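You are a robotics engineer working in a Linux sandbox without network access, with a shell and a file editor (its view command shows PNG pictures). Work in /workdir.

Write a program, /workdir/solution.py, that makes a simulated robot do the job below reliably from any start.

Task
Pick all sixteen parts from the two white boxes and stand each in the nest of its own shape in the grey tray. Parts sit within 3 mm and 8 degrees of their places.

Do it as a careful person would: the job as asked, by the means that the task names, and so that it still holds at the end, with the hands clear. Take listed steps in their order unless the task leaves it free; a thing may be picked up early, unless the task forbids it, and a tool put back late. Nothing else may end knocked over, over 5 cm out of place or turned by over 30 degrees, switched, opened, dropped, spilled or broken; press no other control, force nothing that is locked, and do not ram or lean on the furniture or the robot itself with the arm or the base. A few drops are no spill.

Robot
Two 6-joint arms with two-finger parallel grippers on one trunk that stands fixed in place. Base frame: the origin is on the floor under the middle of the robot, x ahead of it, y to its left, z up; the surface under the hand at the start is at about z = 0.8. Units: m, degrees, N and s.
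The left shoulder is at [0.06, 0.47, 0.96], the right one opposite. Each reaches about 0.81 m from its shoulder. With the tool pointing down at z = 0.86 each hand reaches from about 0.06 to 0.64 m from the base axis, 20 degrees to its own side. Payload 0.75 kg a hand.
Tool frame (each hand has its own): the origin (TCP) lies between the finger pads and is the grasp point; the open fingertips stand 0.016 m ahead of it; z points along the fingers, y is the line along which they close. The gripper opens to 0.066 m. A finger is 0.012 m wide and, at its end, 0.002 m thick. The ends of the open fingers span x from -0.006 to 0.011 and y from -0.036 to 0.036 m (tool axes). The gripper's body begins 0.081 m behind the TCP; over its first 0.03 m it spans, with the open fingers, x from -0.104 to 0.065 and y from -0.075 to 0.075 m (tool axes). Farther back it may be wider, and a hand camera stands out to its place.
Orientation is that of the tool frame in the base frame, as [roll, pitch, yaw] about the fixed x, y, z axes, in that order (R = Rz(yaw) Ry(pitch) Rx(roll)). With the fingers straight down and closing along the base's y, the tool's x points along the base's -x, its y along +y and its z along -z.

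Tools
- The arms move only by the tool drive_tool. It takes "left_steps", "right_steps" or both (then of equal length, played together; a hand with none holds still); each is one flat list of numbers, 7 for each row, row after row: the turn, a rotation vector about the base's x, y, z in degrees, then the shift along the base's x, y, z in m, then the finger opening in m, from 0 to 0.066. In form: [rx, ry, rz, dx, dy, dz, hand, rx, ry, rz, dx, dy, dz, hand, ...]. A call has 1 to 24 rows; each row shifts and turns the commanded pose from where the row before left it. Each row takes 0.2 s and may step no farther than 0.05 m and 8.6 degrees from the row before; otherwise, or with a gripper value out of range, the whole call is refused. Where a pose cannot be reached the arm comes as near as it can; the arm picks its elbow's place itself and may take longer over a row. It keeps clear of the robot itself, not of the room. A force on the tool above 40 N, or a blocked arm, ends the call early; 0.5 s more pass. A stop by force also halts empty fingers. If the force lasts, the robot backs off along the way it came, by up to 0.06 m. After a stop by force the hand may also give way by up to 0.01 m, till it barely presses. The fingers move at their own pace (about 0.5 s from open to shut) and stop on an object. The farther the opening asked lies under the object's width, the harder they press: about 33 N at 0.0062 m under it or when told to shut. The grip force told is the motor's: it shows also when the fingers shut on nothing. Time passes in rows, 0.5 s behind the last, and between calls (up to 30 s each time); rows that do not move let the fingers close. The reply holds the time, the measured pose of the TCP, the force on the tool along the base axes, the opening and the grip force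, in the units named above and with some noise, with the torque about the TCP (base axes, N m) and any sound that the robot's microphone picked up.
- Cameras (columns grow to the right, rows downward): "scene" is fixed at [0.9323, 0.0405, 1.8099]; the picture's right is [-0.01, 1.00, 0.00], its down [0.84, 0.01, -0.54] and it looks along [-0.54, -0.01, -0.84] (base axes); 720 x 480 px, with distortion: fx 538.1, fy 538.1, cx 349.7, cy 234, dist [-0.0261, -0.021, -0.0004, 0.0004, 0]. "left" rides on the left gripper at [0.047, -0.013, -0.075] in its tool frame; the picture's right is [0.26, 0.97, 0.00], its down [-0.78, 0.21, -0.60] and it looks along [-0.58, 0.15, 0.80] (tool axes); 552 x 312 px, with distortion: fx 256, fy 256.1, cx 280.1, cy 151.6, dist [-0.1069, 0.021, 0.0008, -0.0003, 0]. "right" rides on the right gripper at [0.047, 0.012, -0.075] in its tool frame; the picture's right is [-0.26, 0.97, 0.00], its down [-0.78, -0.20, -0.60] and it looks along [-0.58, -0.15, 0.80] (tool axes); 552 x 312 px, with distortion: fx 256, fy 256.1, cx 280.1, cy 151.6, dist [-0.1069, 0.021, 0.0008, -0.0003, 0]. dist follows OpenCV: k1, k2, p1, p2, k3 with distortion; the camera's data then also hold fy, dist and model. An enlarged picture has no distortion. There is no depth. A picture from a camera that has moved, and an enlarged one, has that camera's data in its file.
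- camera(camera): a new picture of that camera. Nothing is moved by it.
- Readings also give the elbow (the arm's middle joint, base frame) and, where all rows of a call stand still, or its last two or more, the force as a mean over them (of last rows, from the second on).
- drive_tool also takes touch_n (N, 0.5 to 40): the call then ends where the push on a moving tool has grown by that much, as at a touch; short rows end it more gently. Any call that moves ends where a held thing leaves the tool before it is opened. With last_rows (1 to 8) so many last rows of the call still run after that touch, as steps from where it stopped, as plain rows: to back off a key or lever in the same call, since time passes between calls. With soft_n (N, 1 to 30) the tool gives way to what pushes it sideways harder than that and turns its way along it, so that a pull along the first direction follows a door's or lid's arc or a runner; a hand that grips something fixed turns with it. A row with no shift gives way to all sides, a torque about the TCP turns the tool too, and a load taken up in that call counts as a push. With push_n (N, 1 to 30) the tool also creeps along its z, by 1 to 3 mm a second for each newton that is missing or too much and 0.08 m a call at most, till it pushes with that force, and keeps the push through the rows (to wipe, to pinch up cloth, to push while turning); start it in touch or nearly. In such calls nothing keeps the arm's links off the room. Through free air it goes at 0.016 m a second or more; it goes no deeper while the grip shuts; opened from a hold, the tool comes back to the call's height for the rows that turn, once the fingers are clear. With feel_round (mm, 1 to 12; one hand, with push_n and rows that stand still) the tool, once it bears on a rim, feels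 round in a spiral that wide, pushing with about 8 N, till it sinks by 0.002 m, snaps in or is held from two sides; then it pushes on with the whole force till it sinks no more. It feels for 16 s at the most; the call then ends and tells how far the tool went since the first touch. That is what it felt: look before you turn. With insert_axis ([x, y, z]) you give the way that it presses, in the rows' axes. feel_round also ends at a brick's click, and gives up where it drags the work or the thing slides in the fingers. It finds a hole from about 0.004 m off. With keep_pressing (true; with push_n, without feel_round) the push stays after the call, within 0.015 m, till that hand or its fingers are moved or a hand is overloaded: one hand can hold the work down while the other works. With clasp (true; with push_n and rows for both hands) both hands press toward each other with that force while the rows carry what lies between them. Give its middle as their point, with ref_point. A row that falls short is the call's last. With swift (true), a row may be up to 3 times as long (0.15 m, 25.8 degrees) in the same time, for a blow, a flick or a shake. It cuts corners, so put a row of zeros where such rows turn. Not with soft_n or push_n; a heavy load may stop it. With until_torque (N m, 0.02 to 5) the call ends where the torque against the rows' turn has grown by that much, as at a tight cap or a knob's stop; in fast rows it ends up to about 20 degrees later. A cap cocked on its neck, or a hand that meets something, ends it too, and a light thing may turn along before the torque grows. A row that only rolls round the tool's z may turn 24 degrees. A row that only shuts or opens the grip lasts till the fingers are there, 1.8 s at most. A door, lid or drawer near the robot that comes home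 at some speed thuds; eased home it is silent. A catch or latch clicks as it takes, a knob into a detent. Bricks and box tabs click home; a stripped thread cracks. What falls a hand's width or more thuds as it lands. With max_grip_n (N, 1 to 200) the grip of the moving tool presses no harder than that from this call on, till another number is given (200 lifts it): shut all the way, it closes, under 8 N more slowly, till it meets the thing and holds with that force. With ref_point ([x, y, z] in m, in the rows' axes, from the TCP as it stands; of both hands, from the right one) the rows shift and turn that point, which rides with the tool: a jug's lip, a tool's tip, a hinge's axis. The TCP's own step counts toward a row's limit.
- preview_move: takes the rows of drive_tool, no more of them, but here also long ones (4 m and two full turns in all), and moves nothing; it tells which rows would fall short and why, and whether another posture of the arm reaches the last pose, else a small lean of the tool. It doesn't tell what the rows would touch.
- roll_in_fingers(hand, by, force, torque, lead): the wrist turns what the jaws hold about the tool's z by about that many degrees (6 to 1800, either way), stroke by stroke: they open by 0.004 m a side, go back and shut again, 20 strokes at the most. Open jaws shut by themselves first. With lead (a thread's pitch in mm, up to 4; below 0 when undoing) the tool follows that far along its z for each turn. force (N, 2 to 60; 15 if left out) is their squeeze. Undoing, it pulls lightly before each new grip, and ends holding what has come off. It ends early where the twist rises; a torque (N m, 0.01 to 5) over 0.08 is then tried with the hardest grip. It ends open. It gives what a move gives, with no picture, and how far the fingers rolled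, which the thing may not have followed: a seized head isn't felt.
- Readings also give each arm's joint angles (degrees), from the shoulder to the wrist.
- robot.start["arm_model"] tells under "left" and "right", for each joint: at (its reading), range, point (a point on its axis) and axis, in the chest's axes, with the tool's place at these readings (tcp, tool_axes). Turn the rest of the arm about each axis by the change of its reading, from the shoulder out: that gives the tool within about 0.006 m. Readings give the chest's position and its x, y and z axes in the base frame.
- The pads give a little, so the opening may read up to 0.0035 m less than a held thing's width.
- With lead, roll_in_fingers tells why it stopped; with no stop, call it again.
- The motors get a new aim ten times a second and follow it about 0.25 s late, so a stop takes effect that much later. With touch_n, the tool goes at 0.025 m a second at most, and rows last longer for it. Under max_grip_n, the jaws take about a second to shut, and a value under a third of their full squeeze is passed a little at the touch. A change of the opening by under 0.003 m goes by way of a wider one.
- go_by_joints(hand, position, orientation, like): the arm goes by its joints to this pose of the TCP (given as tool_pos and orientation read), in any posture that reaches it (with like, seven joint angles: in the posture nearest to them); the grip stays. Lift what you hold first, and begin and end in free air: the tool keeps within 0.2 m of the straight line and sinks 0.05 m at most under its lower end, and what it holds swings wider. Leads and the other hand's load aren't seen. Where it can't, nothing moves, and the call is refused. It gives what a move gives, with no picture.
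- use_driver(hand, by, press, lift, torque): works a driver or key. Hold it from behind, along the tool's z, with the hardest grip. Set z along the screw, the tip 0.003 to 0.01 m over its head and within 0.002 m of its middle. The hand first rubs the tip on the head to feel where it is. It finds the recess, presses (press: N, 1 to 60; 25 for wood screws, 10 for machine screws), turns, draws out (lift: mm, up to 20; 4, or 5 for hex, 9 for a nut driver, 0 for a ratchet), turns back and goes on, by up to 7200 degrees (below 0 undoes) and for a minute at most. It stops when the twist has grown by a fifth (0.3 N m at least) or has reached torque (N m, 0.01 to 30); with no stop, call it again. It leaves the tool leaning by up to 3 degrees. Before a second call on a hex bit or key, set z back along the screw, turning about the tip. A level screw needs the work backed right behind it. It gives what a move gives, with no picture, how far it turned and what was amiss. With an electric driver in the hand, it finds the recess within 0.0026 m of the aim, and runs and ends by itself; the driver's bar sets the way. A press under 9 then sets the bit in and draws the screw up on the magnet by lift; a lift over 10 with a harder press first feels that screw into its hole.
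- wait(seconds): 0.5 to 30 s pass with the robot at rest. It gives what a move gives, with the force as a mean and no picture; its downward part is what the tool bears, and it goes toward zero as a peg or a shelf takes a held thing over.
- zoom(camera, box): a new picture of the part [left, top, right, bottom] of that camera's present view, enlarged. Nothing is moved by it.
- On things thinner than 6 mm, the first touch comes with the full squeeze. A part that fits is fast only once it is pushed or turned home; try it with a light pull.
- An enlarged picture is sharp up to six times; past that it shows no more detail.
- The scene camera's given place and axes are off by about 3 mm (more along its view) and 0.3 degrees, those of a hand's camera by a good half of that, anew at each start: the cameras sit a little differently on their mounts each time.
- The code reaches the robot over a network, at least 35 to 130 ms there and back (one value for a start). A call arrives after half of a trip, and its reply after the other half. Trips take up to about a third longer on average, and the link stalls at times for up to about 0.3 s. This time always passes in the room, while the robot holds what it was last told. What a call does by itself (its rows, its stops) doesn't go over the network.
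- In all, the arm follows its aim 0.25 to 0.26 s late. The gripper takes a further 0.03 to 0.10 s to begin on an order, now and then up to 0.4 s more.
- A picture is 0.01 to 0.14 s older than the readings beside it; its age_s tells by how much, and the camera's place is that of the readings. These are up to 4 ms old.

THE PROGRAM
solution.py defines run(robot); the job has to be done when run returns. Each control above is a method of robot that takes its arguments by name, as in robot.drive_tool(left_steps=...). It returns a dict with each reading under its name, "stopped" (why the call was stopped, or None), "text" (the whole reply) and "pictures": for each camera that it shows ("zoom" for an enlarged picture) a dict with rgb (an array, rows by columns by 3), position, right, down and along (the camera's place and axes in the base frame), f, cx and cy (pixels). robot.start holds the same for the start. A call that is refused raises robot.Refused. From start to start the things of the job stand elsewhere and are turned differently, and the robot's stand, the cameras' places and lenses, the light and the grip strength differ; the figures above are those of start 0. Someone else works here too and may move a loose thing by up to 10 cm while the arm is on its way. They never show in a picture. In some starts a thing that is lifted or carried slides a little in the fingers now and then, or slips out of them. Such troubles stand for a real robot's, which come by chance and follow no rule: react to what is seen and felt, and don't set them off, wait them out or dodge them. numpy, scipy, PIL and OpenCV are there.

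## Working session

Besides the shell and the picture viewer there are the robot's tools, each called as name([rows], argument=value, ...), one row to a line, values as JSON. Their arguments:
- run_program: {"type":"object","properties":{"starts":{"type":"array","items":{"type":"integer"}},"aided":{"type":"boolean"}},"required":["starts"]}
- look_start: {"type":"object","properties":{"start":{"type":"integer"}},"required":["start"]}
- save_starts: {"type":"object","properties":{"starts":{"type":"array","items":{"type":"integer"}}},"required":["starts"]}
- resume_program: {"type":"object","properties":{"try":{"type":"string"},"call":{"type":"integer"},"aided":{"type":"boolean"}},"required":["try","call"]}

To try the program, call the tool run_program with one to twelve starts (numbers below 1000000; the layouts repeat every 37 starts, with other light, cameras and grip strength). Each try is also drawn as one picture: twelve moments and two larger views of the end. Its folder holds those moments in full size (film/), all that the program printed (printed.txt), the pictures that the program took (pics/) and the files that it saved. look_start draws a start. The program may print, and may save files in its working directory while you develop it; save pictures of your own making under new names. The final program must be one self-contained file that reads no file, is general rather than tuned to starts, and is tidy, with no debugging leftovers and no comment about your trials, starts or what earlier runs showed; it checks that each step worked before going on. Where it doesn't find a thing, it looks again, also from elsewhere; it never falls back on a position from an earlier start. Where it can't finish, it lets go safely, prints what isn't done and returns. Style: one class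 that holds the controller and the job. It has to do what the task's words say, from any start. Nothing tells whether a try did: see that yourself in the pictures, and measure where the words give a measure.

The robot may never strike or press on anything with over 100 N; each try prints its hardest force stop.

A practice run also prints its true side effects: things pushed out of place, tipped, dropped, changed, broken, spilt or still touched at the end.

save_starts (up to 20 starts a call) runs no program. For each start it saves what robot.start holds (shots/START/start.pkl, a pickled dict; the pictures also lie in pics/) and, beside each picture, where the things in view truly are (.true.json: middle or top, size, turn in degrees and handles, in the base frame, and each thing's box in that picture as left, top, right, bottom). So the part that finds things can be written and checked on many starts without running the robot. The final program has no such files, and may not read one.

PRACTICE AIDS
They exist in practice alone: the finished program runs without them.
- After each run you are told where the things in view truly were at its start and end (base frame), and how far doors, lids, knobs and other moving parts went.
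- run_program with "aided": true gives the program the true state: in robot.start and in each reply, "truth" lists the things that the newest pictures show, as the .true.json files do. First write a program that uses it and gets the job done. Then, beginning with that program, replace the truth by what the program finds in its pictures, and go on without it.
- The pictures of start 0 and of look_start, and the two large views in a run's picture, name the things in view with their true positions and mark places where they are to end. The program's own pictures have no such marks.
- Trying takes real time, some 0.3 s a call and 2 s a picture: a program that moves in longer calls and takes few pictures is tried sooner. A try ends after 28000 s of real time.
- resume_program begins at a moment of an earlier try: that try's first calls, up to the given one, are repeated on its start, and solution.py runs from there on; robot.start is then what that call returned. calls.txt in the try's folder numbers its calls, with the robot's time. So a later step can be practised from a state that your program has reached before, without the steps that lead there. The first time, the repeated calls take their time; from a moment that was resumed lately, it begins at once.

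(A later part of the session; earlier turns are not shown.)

```bash
cd /workdir && wc -l src/*.py && cat src/a_geometry.py src/b_things.py
```

```text
  160 src/a_geometry.py
  201 src/b_things.py
  417 src/c_vision.py
  157 src/d_arm.py
  220 src/e_plan.py
  437 src/f_job.py
 1592 total
"""Stand sixteen parts in the nests of a tray with two soft-jointed arms.

The scene camera finds the bench, the tray and the parts by fitting their outlines to its pictures. Each arm
is calibrated against the tray with its hand camera, which then guides every grasp and every insertion.
Poses are 4 x 4 matrices; lengths are in metres unless a table says otherwise.
"""
from contextlib import suppress
from types import SimpleNamespace as Record

import cv2
import numpy as np
from scipy.spatial import ConvexHull
from scipy.spatial.transform import Rotation

MM = 0.001
DEG = np.pi / 180
X, Y, Z = np.eye(3)


# ---------------------------------------------------------------- poses and solids

def unit(v):
    return v / (np.linalg.norm(v, axis=-1, keepdims=True) + 1e-12)


def pose(rotation=np.eye(3), position=(0, 0, 0)):
    T = np.eye(4)
    T[:3, :3], T[:3, 3] = rotation, position
    return T


def shift(v):
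    return pose(position=v)


def turn(rotvec):
    return pose(cv2.Rodrigues(np.asarray(rotvec, float))[0])


def inverse(T):
    return pose(T[:3, :3].T, -T[:3, 3] @ T[:3, :3])


def apply(T, points):
    return points @ T[:3, :3].T + T[:3, 3]


def motion(twist, pivot):
    """The rigid motion that turns by twist[3:] about the pivot and shifts by twist[:3]."""
    return shift(pivot + twist[:3]) @ turn(twist[3:]) @ shift(-pivot)


def difference(A, B):
    """The shift and turn that take pose B to pose A."""
    return np.r_[A[:3, 3] - B[:3, 3], Rotation.from_matrix(A[:3, :3] @ B[:3, :3].T).as_rotvec()]


def tilt(T):
    """The angle between a part's axis and the vertical."""
    return np.arccos(min(1.0, abs(T[2, 2])))


def aligning(a, b):
    """The least turn that takes direction a to direction b."""
    axis = np.cross(a, b)
    return unit(axis) * np.arctan2(np.linalg.norm(axis), a @ b)


def grid(*axes):
    return np.stack(np.meshgrid(*axes, indexing="ij"), -1).reshape(-1, len(axes))


def arc(radius, angles):
    return radius * np.c_[np.cos(angles), np.sin(angles)]


def regular(radius, corners):
    return arc(radius, np.arange(corners) * 2 * np.pi / corners)


def rectangle(a, b):
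    return np.array([[a, -b], [a, b], [-a, b], [-a, -b]]) / 2


def at_height(outline, z):
    return np.c_[outline, np.full(len(outline), z)]


def side_normals(outline):
    return unit(np.roll(outline, -1, 0) - outline) @ [[0, -1], [1, 0]]


def grown(outline, by):
    after = side_normals(outline)
    before = np.roll(after, 1, 0)
    return outline + by * (after + before) / (1 + (after * before).sum(1))[:, None]


def along(a, b, step):
    """Evenly spread points inside the segment from a to b."""
    count = max(1, round(np.linalg.norm(b - a) / step))
    return a + np.outer((np.arange(count) + 0.5) / count, b - a)


def line_edges(segments, step):
    """Rows of (point, tangent) along the segments."""
    return np.array([(p, unit(b - a)) for a, b in segments for p in along(a, b, step)])


def ring(corners):
    return list(zip(corners, np.roll(corners, -1, 0)))


def solid(corners, planes=None):
    """A convex body as points on it, its bounding planes and its extent."""
    planes = np.unique(ConvexHull(corners).equations.round(6), axis=0) if planes is None else planes
    return Record(corners=corners, planes=planes, low=corners.min(0), high=corners.max(0))


def block(low, high):
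    return solid(grid(*zip(low, high)))


def rod(a, b, radius):
    section = apply(turn(aligning(Z, unit(b - a))), at_height(regular(radius * 1.08, 8), 0))
    between = (along(a, b, 2 * radius)[:, None] + section).reshape(-1, 3)
    body = solid(np.vstack([a + section, b + section]))
    return solid(np.vstack([body.corners, between]), body.planes)


def placed(T, bodies):
    return [solid(apply(T, body.corners), body.planes @ inverse(T)) for body in bodies]


def nearby(points, bodies, limit):
    """The bodies that may come within a limit of the points."""
    extents = np.reshape([(body.low, body.high) for body in bodies], (-1, 2, 3))
    close = ((extents[:, 0] < points.max(0) + limit) & (extents[:, 1] > points.min(0) - limit)).all(1)
    return [bodies[i] for i in np.flatnonzero(close)]


def distances(points, bodies, limit):
    """How far each point lies outside the nearest body, up to the limit."""
    result = np.full(len(points), limit)
    for body in nearby(points, bodies, limit):
        result = np.minimum(result, (body.planes[:, :3] @ points.T + body.planes[:, 3:]).max(0))
    return result


def hidden(points, eye, bodies, margin=0.0):
    """Which points have one of the bodies, swollen by the margin, between them and the eye."""
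    result = np.zeros(len(points), bool)
    for body in bodies:
        start = (body.planes[:, :3] @ eye + body.planes[:, 3] - margin)[:, None]
        slope = body.planes[:, :3] @ (points - eye).T + 1e-12
        cut = -start / slope
        result |= np.where(slope < 0, cut, 0).max(0) < np.where(slope > 0, cut, 1).min(0, initial=1)
    return result


# ---------------------------------------------------------------- parts, tray and bench

BENCH_Z = 0.8
TRAY_SIZE = np.array([176, 344, 22]) * MM
TRAY_Z = BENCH_Z + TRAY_SIZE[2]
NEST_DEPTH = 16 * MM
NEST_PLAY = 1.25 * MM
BOX_SIDE, BOX_HEIGHT, BOX_WALL = 208 * MM, 26 * MM, 4 * MM
CHAMFER = 1 * MM


def prism_edges(outline, height):
    """Rows of (point, tangent, normal of one face, normal of the other), and which of them are sharp."""
    sides = at_height(side_normals(outline), 0)
    rows, sharp = [], []

    def add(a, b, first, second, is_sharp=True):
        for point in along(a, b, 3 * MM):
            rows.append((point, unit(b - a), first, second))
            sharp.append(is_sharp)

    for end in (1, -1):
        outer = ring(at_height(outline, end * (height / 2 - CHAMFER)))
        inner = ring(at_height(grown(outline, -CHAMFER), end * height / 2))
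        for side, wide, narrow in zip(sides, outer, inner):
            add(*wide, side, unit(side + end * Z))
            add(*narrow, unit(side + end * Z), end * Z)
    rise = (height / 2 - CHAMFER) * Z
    for corner, side, before in zip(at_height(outline, 0), sides, np.roll(sides, 1, 0)):
        add(corner - rise, corner + rise, side, before, side @ before < 0.9)
    return np.array(rows), np.array(sharp)


def prism(outline, height, turns, colour, pinches, mirror=X, pieces=(slice(None),)):
    """A kind of part, given in mm. A pinch is (direction in degrees, middle, width, cost of using it)."""
    outline, height = np.array(outline) * MM, height * MM
    edges, sharp = prism_edges(outline, height)
    spins = [turn(Z * 2 * np.pi * i / turns) for i in range(turns)]
    bodies = [solid(np.vstack([at_height(outline[piece], z) for z in (-height / 2, height / 2)])) for piece in pieces]
    rim = np.vstack([outline, line_edges(ring(outline), 8 * MM)[:, 0]]) if len(outline) < 9 else outline[::2]
    return Record(outline=outline, height=height, turns=turns, colour=colour, pinches=pinches, edges=edges, sharp=sharp,
                  round=turns > 6, symmetries=np.array(spins + [s @ turn(unit(mirror) * np.pi) for s in spins]),
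                  bodies=bodies, skin=np.vstack([at_height(rim, z) for z in np.linspace(-0.5, 0.5, 4) * height]))


KINDS = {
    "hex spacer": prism(regular(13, 6), 36, 6, "brass", [(30, (0, 0), 22.5, 0), (0, (0, 0), 26, 6)]),
    "round billet": prism(regular(15, 24), 38, 24, "steel", [(0, (0, 0), 30, 0)]),
    "guide pin": prism(regular(9, 24), 42, 24, "steel", [(0, (0, 0), 18, 0)]),
    "square block": prism(rectangle(26, 26), 40, 4, "wood", [(0, (0, 0), 26, 0)]),
    "corner stop": prism(np.array([(0, 0), (30, 0), (30, 15), (15, 15), (15, 30), (0, 30)]) - 12.5, 36, 1, "green",
                         [(0, (2.5, -5), 30, 0), (90, (-5, 2.5), 30, 0), (135, (2.5, 2.5), 42.4, 9)],
                         mirror=X + Y, pieces=([0, 1, 2, 3], [0, 3, 4, 5])),
    "clamp wedge": prism([(13, -17), (13, 17), (-13, 7), (-13, -7)], 36, 1, "red",
                         [(0, (0, 0), 26, 0), (90, (4, 0), 31, 9)]),
    "feed cam": prism(arc(17, np.linspace(-1, 1, 17) * np.arccos(-8 / 17)), 36, 1, "blue",
                      [(0, (4.5, 0), 25, 0), (90, (0.5, 0), 34, 2)]),
    "pusher head": prism(rectangle(17, 36), 44, 2, "black", [(0, (0, 0), 16, 0), (90, (0, 0), 36, 0.5)]),
}

# Kind, place on the tray's top (mm) and turn (degrees).
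NESTS = [(kind, shift((x * MM, y * MM, 0)) @ turn(Z * angle * DEG)) for kind, x, y, angle in (
    ("corner stop", -56, -140, -90), ("guide pin", -56, -84, 0), ("hex spacer", -56, -28, 90),
    ("pusher head", -56, 28, 0), ("clamp wedge", -57, 84, 0), ("round billet", -56, 140, 0),
    ("square block", 0, -112, 0), ("square block", 0, -56, 0), ("round billet", 0, 0, 0),
    ("guide pin", 0, 56, 0), ("hex spacer", 0, 112, 0),
    ("feed cam", 56, -112, -90), ("corner stop", 56, -56, 180), ("hex spacer", 56, 0, 0),
    ("clamp wedge", 56, 55, 90), ("feed cam", 56, 112, 0))]
MOUTHS = [apply(T, at_height(grown(KINDS[kind].outline, NEST_PLAY), 0)) for kind, T in NESTS]
MOUTH_EDGES = [line_edges(ring(mouth), 3 * MM) for mouth in MOUTHS]
NEST_EDGES = np.vstack(MOUTH_EDGES)
NEST_HOLLOWS = [solid(np.vstack([mouth + Z, mouth - Z])) for mouth in MOUTHS]
TRAY_BODY = block(-TRAY_SIZE * (0.5, 0.5, 1), TRAY_SIZE * (0.5, 0.5, 0))


def box_bodies():
    half = BOX_SIDE / 2
    wall = block((half - BOX_WALL, -half, 0), (half, half, BOX_HEIGHT))
    return [placed(turn(Z * i * np.pi / 2), [wall])[0] for i in range(4)]


def bench_bodies():
    """The machine and the stock on the bench, measured from the bench's near right corner."""
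    blocks = [((278, 200, 0), (343, 268, 6)), ((278, 202, 0), (336, 229, 42)),  # stop block on its plate
              ((405, 40, 0), (560, 280, 58)), ((295, -200, 0), (560, 30, 110)),  # press bed, magazine
              ((290, 458, 0), (432, 722, 42)), ((294, 730, 0), (424, 866, 22)),  # blanks, cork
              ((290, 880, 0), (400, 1135, 10)), ((560, 150, 0), (720, 900, 100)),  # coasters, valves
              ((455, 500, 0), (560, 1135, 45))]  # stamp, tins and cork block
    rods = [(6, [(329, 252, 0), (329, 252, 138)]),  # stop cylinder
            (12, [(318, 30, 29), (317, 163, 29)]),  # pusher cylinder
            (19, [(360, 169, 0), (360, 169, 170)]), (19, [(522, 303, 0), (522, 303, 170)]),  # press posts
            (15, [(346, 160, 160), (534, 312, 160)]), (16, [(439, 236, 170), (439, 236, 296)]),  # press beam, ram
            (42, [(439, 236, 110), (439, 236, 135)]), (25, [(297, -30, 0), (297, -30, 800)]),  # press plate, guard post
            (5, [(329, 252, 130), (331, 175, 130), (332, 144, 116), (345, 125, 92), (376, 127, 58), (390, 126, 10)]),
            (5, [(324, 45, 55), (330, 102, 56), (332, 130, 78), (332, 150, 118)]),  # blue hoses
            (5, [(435, 245, 277), (421, 302, 272), (419, 340, 259), (419, 361, 240), (420, 377, 205),
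                 (420, 374, 110), (431, 378, 58), (463, 405, 12), (530, 460, 6)])]  # red hose
    return ([block(*np.array(corners) * MM) for corners in blocks]
            + [rod(np.array(a) * MM, np.array(b) * MM, radius * MM) for radius, path in rods for a, b in zip(path, path[1:])])


BENCH_SIZE = np.array([450, 1210]) * MM  # as far as the arms reach
BENCH_BODIES = bench_bodies()
BENCH_EDGES = line_edges(np.array([((0, 0, 0), (0, 1210, 0)), ((268, 0, 0), (268, 1210, 0))]) * MM, 16 * MM)
BENCH_EDGES = np.vstack([BENCH_EDGES, line_edges(np.array([
    ((0, 0, 0), (268, 0, 0)), ((0, 1210, 0), (268, 1210, 0)), ((290, 458, 42), (432, 458, 42)),
    ((278, 268, 6), (343, 268, 6)), *ring(np.array([(278, 202, 42), (278, 229, 42), (336, 229, 42), (336, 202, 42)]))]) * MM, 6 * MM)])
BOX_BODIES = box_bodies()
BOX_EDGES = line_edges([side for width in (BOX_SIDE, BOX_SIDE - 2 * BOX_WALL)
                        for side in ring(at_height(rectangle(width, width), BOX_HEIGHT))], 10 * MM)


def furniture(cell):
    """Everything on the bench but the parts."""
    return (placed(cell.tray, [TRAY_BODY]) + placed(cell.bench, BENCH_BODIES)
            + [wall for box in cell.boxes for wall in placed(box, BOX_BODIES)])


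def known_parts(cell, but=None):
    """The shapes and poses of the loose and the seated parts."""
    return ([(part.shape, part.pose) for part in cell.parts if part is not but]
            + [(KINDS[NESTS[nest][0]], seat(cell.tray, nest)) for nest in cell.filled])


def part_bodies(cell, but=None):
    return [body for shape, T in known_parts(cell, but) for body in placed(T, shape.bodies)]


def obstacles(cell, but=None):
    return furniture(cell) + part_bodies(cell, but)


def free_nests(cell, kind):
    return [nest for nest in range(len(NESTS)) if NESTS[nest][0] == kind and nest not in cell.filled]


def missing_kinds(cell, parts):
    """The kinds with more empty nests than loose parts."""
    return [kind for kind in KINDS if len(free_nests(cell, kind)) > sum(part.kind == kind for part in parts)]


def on_bench(cell, points):
    local = apply(inverse(cell.bench), points)[..., :2]
    return ((local > -3 * MM) & (local < BENCH_SIZE + 3 * MM)).all(-1)


def floor_height(cell, point):
    """The height of the surface on which a part at this point would rest."""
    floors = [(cell.tray, TRAY_SIZE[:2] / 2, TRAY_Z), (cell.bench @ shift((0.31, 0.248, 0)), (0.033, 0.02), BENCH_Z + 6 * MM)]
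    floors += [(box, BOX_SIDE / 2, BENCH_Z + BOX_WALL) for box in cell.boxes]
    return next((z for T, half, z in floors if (abs(apply(inverse(T), point)[:2]) < half).all()), BENCH_Z)


def lowest(shape, T):
    return apply(T, shape.skin)[:, 2].min()


def seat(tray, nest):
    """The pose of a part that sits in a nest."""
    kind, T = NESTS[nest]
    return tray @ T @ shift(Z * (KINDS[kind].height / 2 - NEST_DEPTH))


def tray_edges(filled):
    """The tray's rim, the mouths of its empty nests and the tops of its seated parts."""
    tops = [apply(T, at_height(KINDS[kind].outline, KINDS[kind].height - NEST_DEPTH)) for kind, T in NESTS]
    outlines = [tops[nest] if nest in filled else MOUTHS[nest] for nest in range(len(NESTS))]
    return line_edges([side for outline in outlines + [at_height(rectangle(*TRAY_SIZE[:2]), 0)] for side in ring(outline)], 4 * MM)


def nearest_twin(shape, T, like):
    """Of the poses in which a part looks as it does at T, the one nearest to another pose."""
    twins = T @ shape.symmetries
    twin = twins[(twins[:, :3, :3] * like[:3, :3]).sum((1, 2)).argmax()]
    return twin @ turn(Z * (difference(like, twin)[3:] @ twin[:3, 2])) if shape.round else twin


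def distinct(shape, rotations, apart):
    """The rotations, without those in which the part looks almost as it does in an earlier one."""
    kept, twins = [], np.zeros((0, 9))
    for T in rotations:
        if (twins @ T[:3, :3].ravel()).max(initial=-1) < 1 + 2 * np.cos(apart):
            kept.append(T)
            twins = np.vstack([twins, (T @ shape.symmetries)[:, :3, :3].reshape(-1, 9)])
    return kept


def attitudes(shape, manner, step):
    """The rotations in which a part stands, lies, leans or rests anyhow, a step apart."""
    ways = np.arange(0, 360, 45) * DEG
    if manner == "standing":
        rests = [np.eye(4)]
    elif manner == "lying":
        faces = at_height(ConvexHull(shape.outline).equations[:, :2], 0)
        rests = [turn(aligning(face, -Z)) for face in (faces if len(faces) < 9 else (X, -X))]
    else:
        leans = (20,) if manner == "leaning" else (42, 65, 88)
        rests = [turn(way * lean * DEG) for lean in leans for way in at_height(arc(1, ways), 0)]
    return distinct(shape, [turn(Z * yaw) @ rest for rest in rests for yaw in np.arange(0, 2 * np.pi - 0.01, step)], 0.8 * step)
```

```bash
cd /workdir && cat src/e_plan.py
```

```text
# ---------------------------------------------------------------- planning

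RISE = 56 * MM
LONGEST_ROW = (0.05, 8.6 * DEG)
PAD_X = 2.5 * MM
SIGHT = unit(np.array([-0.53, 0, 1]))  # from the hand's camera to its pads
FINGER_GAPS = ((7 * MM, 0), (4.5 * MM, 1.5), (3 * MM, 4))  # from an open finger to the part, with the cost of each
BITES = ((9 * MM, 0), (13 * MM, 5))  # where along the tool's z the pads hold, with the cost of each
STAGING_COST = 12


def make_grip(shape, angle, middle, width, lean, bite, cost, aside=0.0):
    """A way of holding a part near its top: the tool's pose in the part's frame, the width and a cost."""
    height = 0 if abs(lean) == 90 else shape.height / 2 - 7 * MM
    pad = shift(np.r_[middle, height]) @ turn(Z * (angle - 90) * DEG) @ shift(X * aside) @ turn(Y * (180 + lean) * DEG)
    end_on = ramp(np.arccos(abs(pad[2, :3] @ SIGHT)), 22 * DEG, 6 * DEG)
    return Record(pose=pad @ shift((-PAD_X, 0, -bite)), width=width, cost=cost + 3 * end_on)


def make_grips(shape):
    """A part's usual grips and, for tight places, costly ones from any direction and by an edge."""
    grips = [make_grip(shape, angle + facing, np.array(middle) * MM, width * MM, lean, bite, cost + extra)
             for angle, middle, width, cost in shape.pinches for facing in ((0, 180) if shape.turns % 2 else (0,))
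             for lean in (0, 15, -15, 30, -30, 45, -45, 60, -60, 90, -90) for bite, extra in BITES]
    for angle in range(0, 360 // shape.turns, 15):
        direction = arc(1, [angle * DEG])[0]
        reach = shape.outline @ direction
        skew = min(abs(np.sin((angle - pinch[0] + 360 * i / shape.turns) * DEG))
                   for pinch in shape.pinches for i in range(shape.turns))
        grips += [make_grip(shape, angle, direction * (reach.min() + reach.max()) / 2, np.ptp(reach), lean, bite,
                            14 + 10 * (skew > 0.1) + 20 * edge + extra, edge * np.sign(lean) * np.ptp(shape.outline, axis=0).min())
                  for lean in np.arange(-67.5, 68, 7.5) for bite, extra in BITES for edge in (0, 0.3)[:1 + (abs(lean) > 25)]]
    return grips


GRIPS = {kind: make_grips(shape) for kind, shape in KINDS.items()}


def backed(T, distance):
    """A tool pose, or an array of them, drawn back and a little up, along the faces of its pads."""
    result = T.copy()
    result[..., :3, 3] += distance * unit(Z - T[..., 2:3, 1] * T[..., :3, 1] - 4 * T[..., :3, 2])
    return result


def crowding(arm, T, opening, bodies):
    """The cost of going to a tool pose and up from it, by how near the hand, but for its very tips, passes to other things."""
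    points, room = np.minimum(finger_points(opening), (1, 1, 13 * MM)), 10 * MM
    for P in [T] + [P for way in RISE * np.array([0.25, 0.6, 1]) for P in (backed(T, way), shift(Z * way) @ T)]:
        room = clearance(arm, P, points, bodies, room)
        if room < -2 * MM:
            return np.inf
    return 30 * ((10 * MM - room) / (9 * MM)) ** 2 + 15 * max(-room / MM, 0)


def best_hold(arm, grip, poses, costs, bodies):
    """Of a part's possible poses, the one that is best held with a grip, and the opening to use there."""
    best = Record(cost=np.inf)
    for index in np.argsort(costs):
        for gap, extra in FINGER_GAPS:
            if costs[index] + extra < best.cost:
                opening = grip.width + 2 * gap
                cost = costs[index] + extra + crowding(arm, poses[index] @ grip.pose, opening, bodies)
                if cost < best.cost:
                    best = Record(cost=cost, index=index, pose=poses[index], opening=opening)
    return best


def twins(shape, poses):
    return (np.array(poses)[:, None] @ shape.symmetries).reshape(-1, 4, 4)


def hold_strain(arm, tools, leeway=0.0):
    return strain(arm, np.array([tools, backed(tools, RISE), shift(Z * RISE) @ tools]), leeway).max(0)


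def ways_to_take(cell, arms, part, limit):
    """Each hand and grip that reaches a part, with the cost of doing so in each of the part's look-alike poses."""
    grips, poses = [grip for grip in GRIPS[part.kind] if grip.cost <= max(limit, 0)], twins(part.shape, [part.pose])
    tools = poses @ np.array([grip.pose for grip in grips])[:, None]
    repeats = sum(abs((tools - failed) * (1, 1, 1, 25)).max((2, 3)) < 0.4 for failed in cell.failures)
    return [Record(arm=arm, part=part, grip=grip, poses=poses, costs=costs + grip.cost, start=None)
            for arm in arms for grip, costs in zip(grips, hold_strain(arm, tools) + 12 * repeats)
            if costs.min() + grip.cost < limit]


def plan_move(ways, goals, bodies, limit):
    """The cheapest of the ways to take a part to one of some goal poses, or None above the cost limit."""
    if not ways or not goals:
        return None
    ends, options, best = twins(ways[0].part.shape, goals), [], None
    for side in (1, -1):
        own = [way for way in ways if way.arm.side == side and (way.start.cost if way.start else way.costs.min()) < limit]
        if own:
            options += zip(own, hold_strain(own[0].arm, ends @ np.array([way.grip.pose for way in own])[:, None]))
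    for way, leaving in sorted(options, key=lambda option: option[0].costs.min() + option[1].min()):
        if way.costs.min() + leaving.min() >= limit:
            break
        way.start = way.start or best_hold(way.arm, way.grip, way.poses, way.costs, bodies)
        if way.start.cost + leaving.min() < limit:
            end = best_hold(way.arm, way.grip, ends, leaving, bodies)
            if way.start.cost + end.cost < limit:
                limit = way.start.cost + end.cost
                best = Record(cost=limit, arm=way.arm, part=way.part, grip=way.grip, start=way.start, end=end, nest=None)
    return best


def plan_nesting(cell, arms, part, bodies, limit):
    nests = free_nests(cell, part.kind)
    move = plan_move(ways_to_take(cell, arms, part, limit), [seat(cell.tray, nest) for nest in nests], bodies, limit)
    if move:
        move.nest = nests[move.end.index // len(part.shape.symmetries)]
    return move


def free_spots(cell, bodies, near, count):
    """Clear places on the bench or in a box, a little apart, that lie near all of some points."""
    local = grid(np.arange(0.026, 0.27, 0.006), np.arange(0.06, BENCH_SIZE[1] - 0.06, 0.01), [12 * MM])
    spots = apply(cell.bench, local)
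    room = np.minimum(distances(spots, bodies, 50 * MM), local[:, 0])
    spots, room = spots[room > 22 * MM], room[room > 22 * MM]
    spots, chosen = spots[np.argsort(np.linalg.norm(spots[:, None] - near, axis=2).max(1) - 3 * room)], []
    while len(spots) and len(chosen) < count:
        chosen.append(spots[0])
        spots = spots[np.linalg.norm(spots - spots[0], axis=1) > 0.07]
    return chosen


def resting_poses(cell, shape, spots, lying, bodies):
    """Poses in which a part could be put down at the spots, standing or, if allowed, lying."""
    rotations = attitudes(shape, "standing", 30 * DEG) + lying * attitudes(shape, "lying", 30 * DEG)
    poses = [shift(np.r_[spot[:2], floor_height(cell, spot) - lowest(shape, R)]) @ R for spot in spots for R in rotations]
    return [T for T in poses if distances(apply(T, shape.skin), bodies, 9 * MM).min() > 7 * MM]


def plan_staging(cell, arms, part, bodies, limit):
    """A move to a clear place from which the part, held afresh by either hand, gets to its nest."""
    places = [part.pose[:3, 3]] + [seat(cell.tray, nest)[:3, 3] for nest in free_nests(cell, part.kind)]
    spots = free_spots(cell, bodies, [arm.shoulder for arm in arms], 4) + free_spots(cell, bodies, places, 4)
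    ways, best = ways_to_take(cell, arms, part, limit), None
    for T in resting_poses(cell, part.shape, spots, bool(tilt(part.pose) > 50 * DEG), bodies):
        first = plan_move(ways, [T], bodies, limit - STAGING_COST)
        staged = Record(kind=part.kind, shape=part.shape, pose=T)
        second = first and plan_nesting(cell, arms, staged, bodies, min(limit - STAGING_COST - first.cost, 70))
        if second:
            best, first.cost = first, first.cost + second.cost + STAGING_COST
            limit = best.cost - 1
    return best


def plan_next(cell, arms, parts):
    """The easiest move of one of the parts: straight to a nest, or by way of a clear place."""
    for limit in (14, 40, np.inf):
        best = None
        for plan in (plan_nesting, plan_staging):
            for part in parts:
                if plan is plan_nesting or limit > STAGING_COST + 2:
                    best = plan(cell, arms, part, obstacles(cell, part), limit) or best
                    limit = best.cost if best else limit
        if best:
            return best
    return None


def paced(arm, aims, pace):
    """Steps of the commanded pose, one for each row, that pass through joint commands at a share of full speed."""
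    def steps_through(commands):
        poses = [forward(arm, command)[0] for command in commands]
        steps = np.array([difference(after, before) for before, after in zip(poses, poses[1:])])
        return steps, (np.linalg.norm(steps.reshape(-1, 2, 3), axis=2) / LONGEST_ROW).max(1) + 1e-6

    marks = np.r_[0, np.cumsum(steps_through(aims)[1])]
    count = int(marks[-1] / (0.7 * pace))
    speeds = np.r_[0.4, np.ones(count), 0.6, 0.25] if count else np.ones(1)
    times = np.r_[0, np.cumsum(speeds)] / speeds.sum() * marks[-1]
    steps, shares = steps_through(np.transpose([np.interp(times, marks, angles) for angles in np.transpose(aims)]))
    splits = np.ceil(shares + 0.01).astype(int)
    return np.repeat(steps / splits[:, None], splits, 0)


def straight(arm, a, b):
    """Joint readings along the straight line between two tool poses, without the first."""
    twist = difference(b, a)
    count = int(max(np.linalg.norm(twist[:3]) / (15 * MM), np.linalg.norm(twist[3:]) / (5 * DEG))) + 1
    return [joints_for(arm, motion(twist * i / count, a[:3, 3]) @ a) for i in range(1, count + 1)]


def swing(arm, a, b):
    """Joint readings along an even turn of the joints between two tool poses, at an evenly changing height."""
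    first, last = joints_for(arm, a), joints_for(arm, b)
    count = int(abs((last - first) * (1, 1, 1, 0.6, 0.6, 0.3)).max() / (2.5 * DEG)) + 1
    path = []
    for share in np.arange(1, count + 1) / count:
        T = true_pose(arm, first + share * (last - first))
        T[2, 3] = a[2, 3] + share * (b[2, 3] - a[2, 3])
        path.append(joints_for(arm, T))
    return path


def plan_route(arm, target, points, bodies):
    """A low route of joint readings to a tool pose that keeps the hand off the bodies, and the least room on it."""
    here = true_pose(arm, arm.joints)
    retreats = [np.array(way) * MM for way in ((0, 0, 0), (-70, 0, 0), (-50, 70, 0), (-50, -50, 0), (-140, 0, 0))]
    detours = [(3 * up + np.linalg.norm(a) + np.linalg.norm(b), a + up * Z, b + up * Z)
               for up in (0, 14 * MM, 40 * MM, 90 * MM) for a in retreats for b in retreats]
    wanted = min(clearance(arm, T, points, bodies, 8 * MM) + 8 * MM for T in (here, target))
    best = (np.inf, None, 0)
    for length, out, back in sorted(detours, key=lambda detour: detour[0]):
        if length >= best[0]:
            break
        a, b = shift(out) @ here, shift(back) @ target
        path = straight(arm, here, a) + swing(arm, a, b) + straight(arm, b, target)
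        room = np.array([clearance(arm, true_pose(arm, joints), points, bodies, wanted) for joints in path])
        beyond = np.maximum(JOINT_RANGE[:, 0] - path, path - JOINT_RANGE[:, 1]).max() - 6 * DEG
        cost = length + 1000 * np.square(wanted - room).sum() + 100 * np.maximum(-room, 0).sum() + 10 * max(beyond, 0)
        if cost < best[0]:
            best = cost, path, room.min()
    return best[1:]
```

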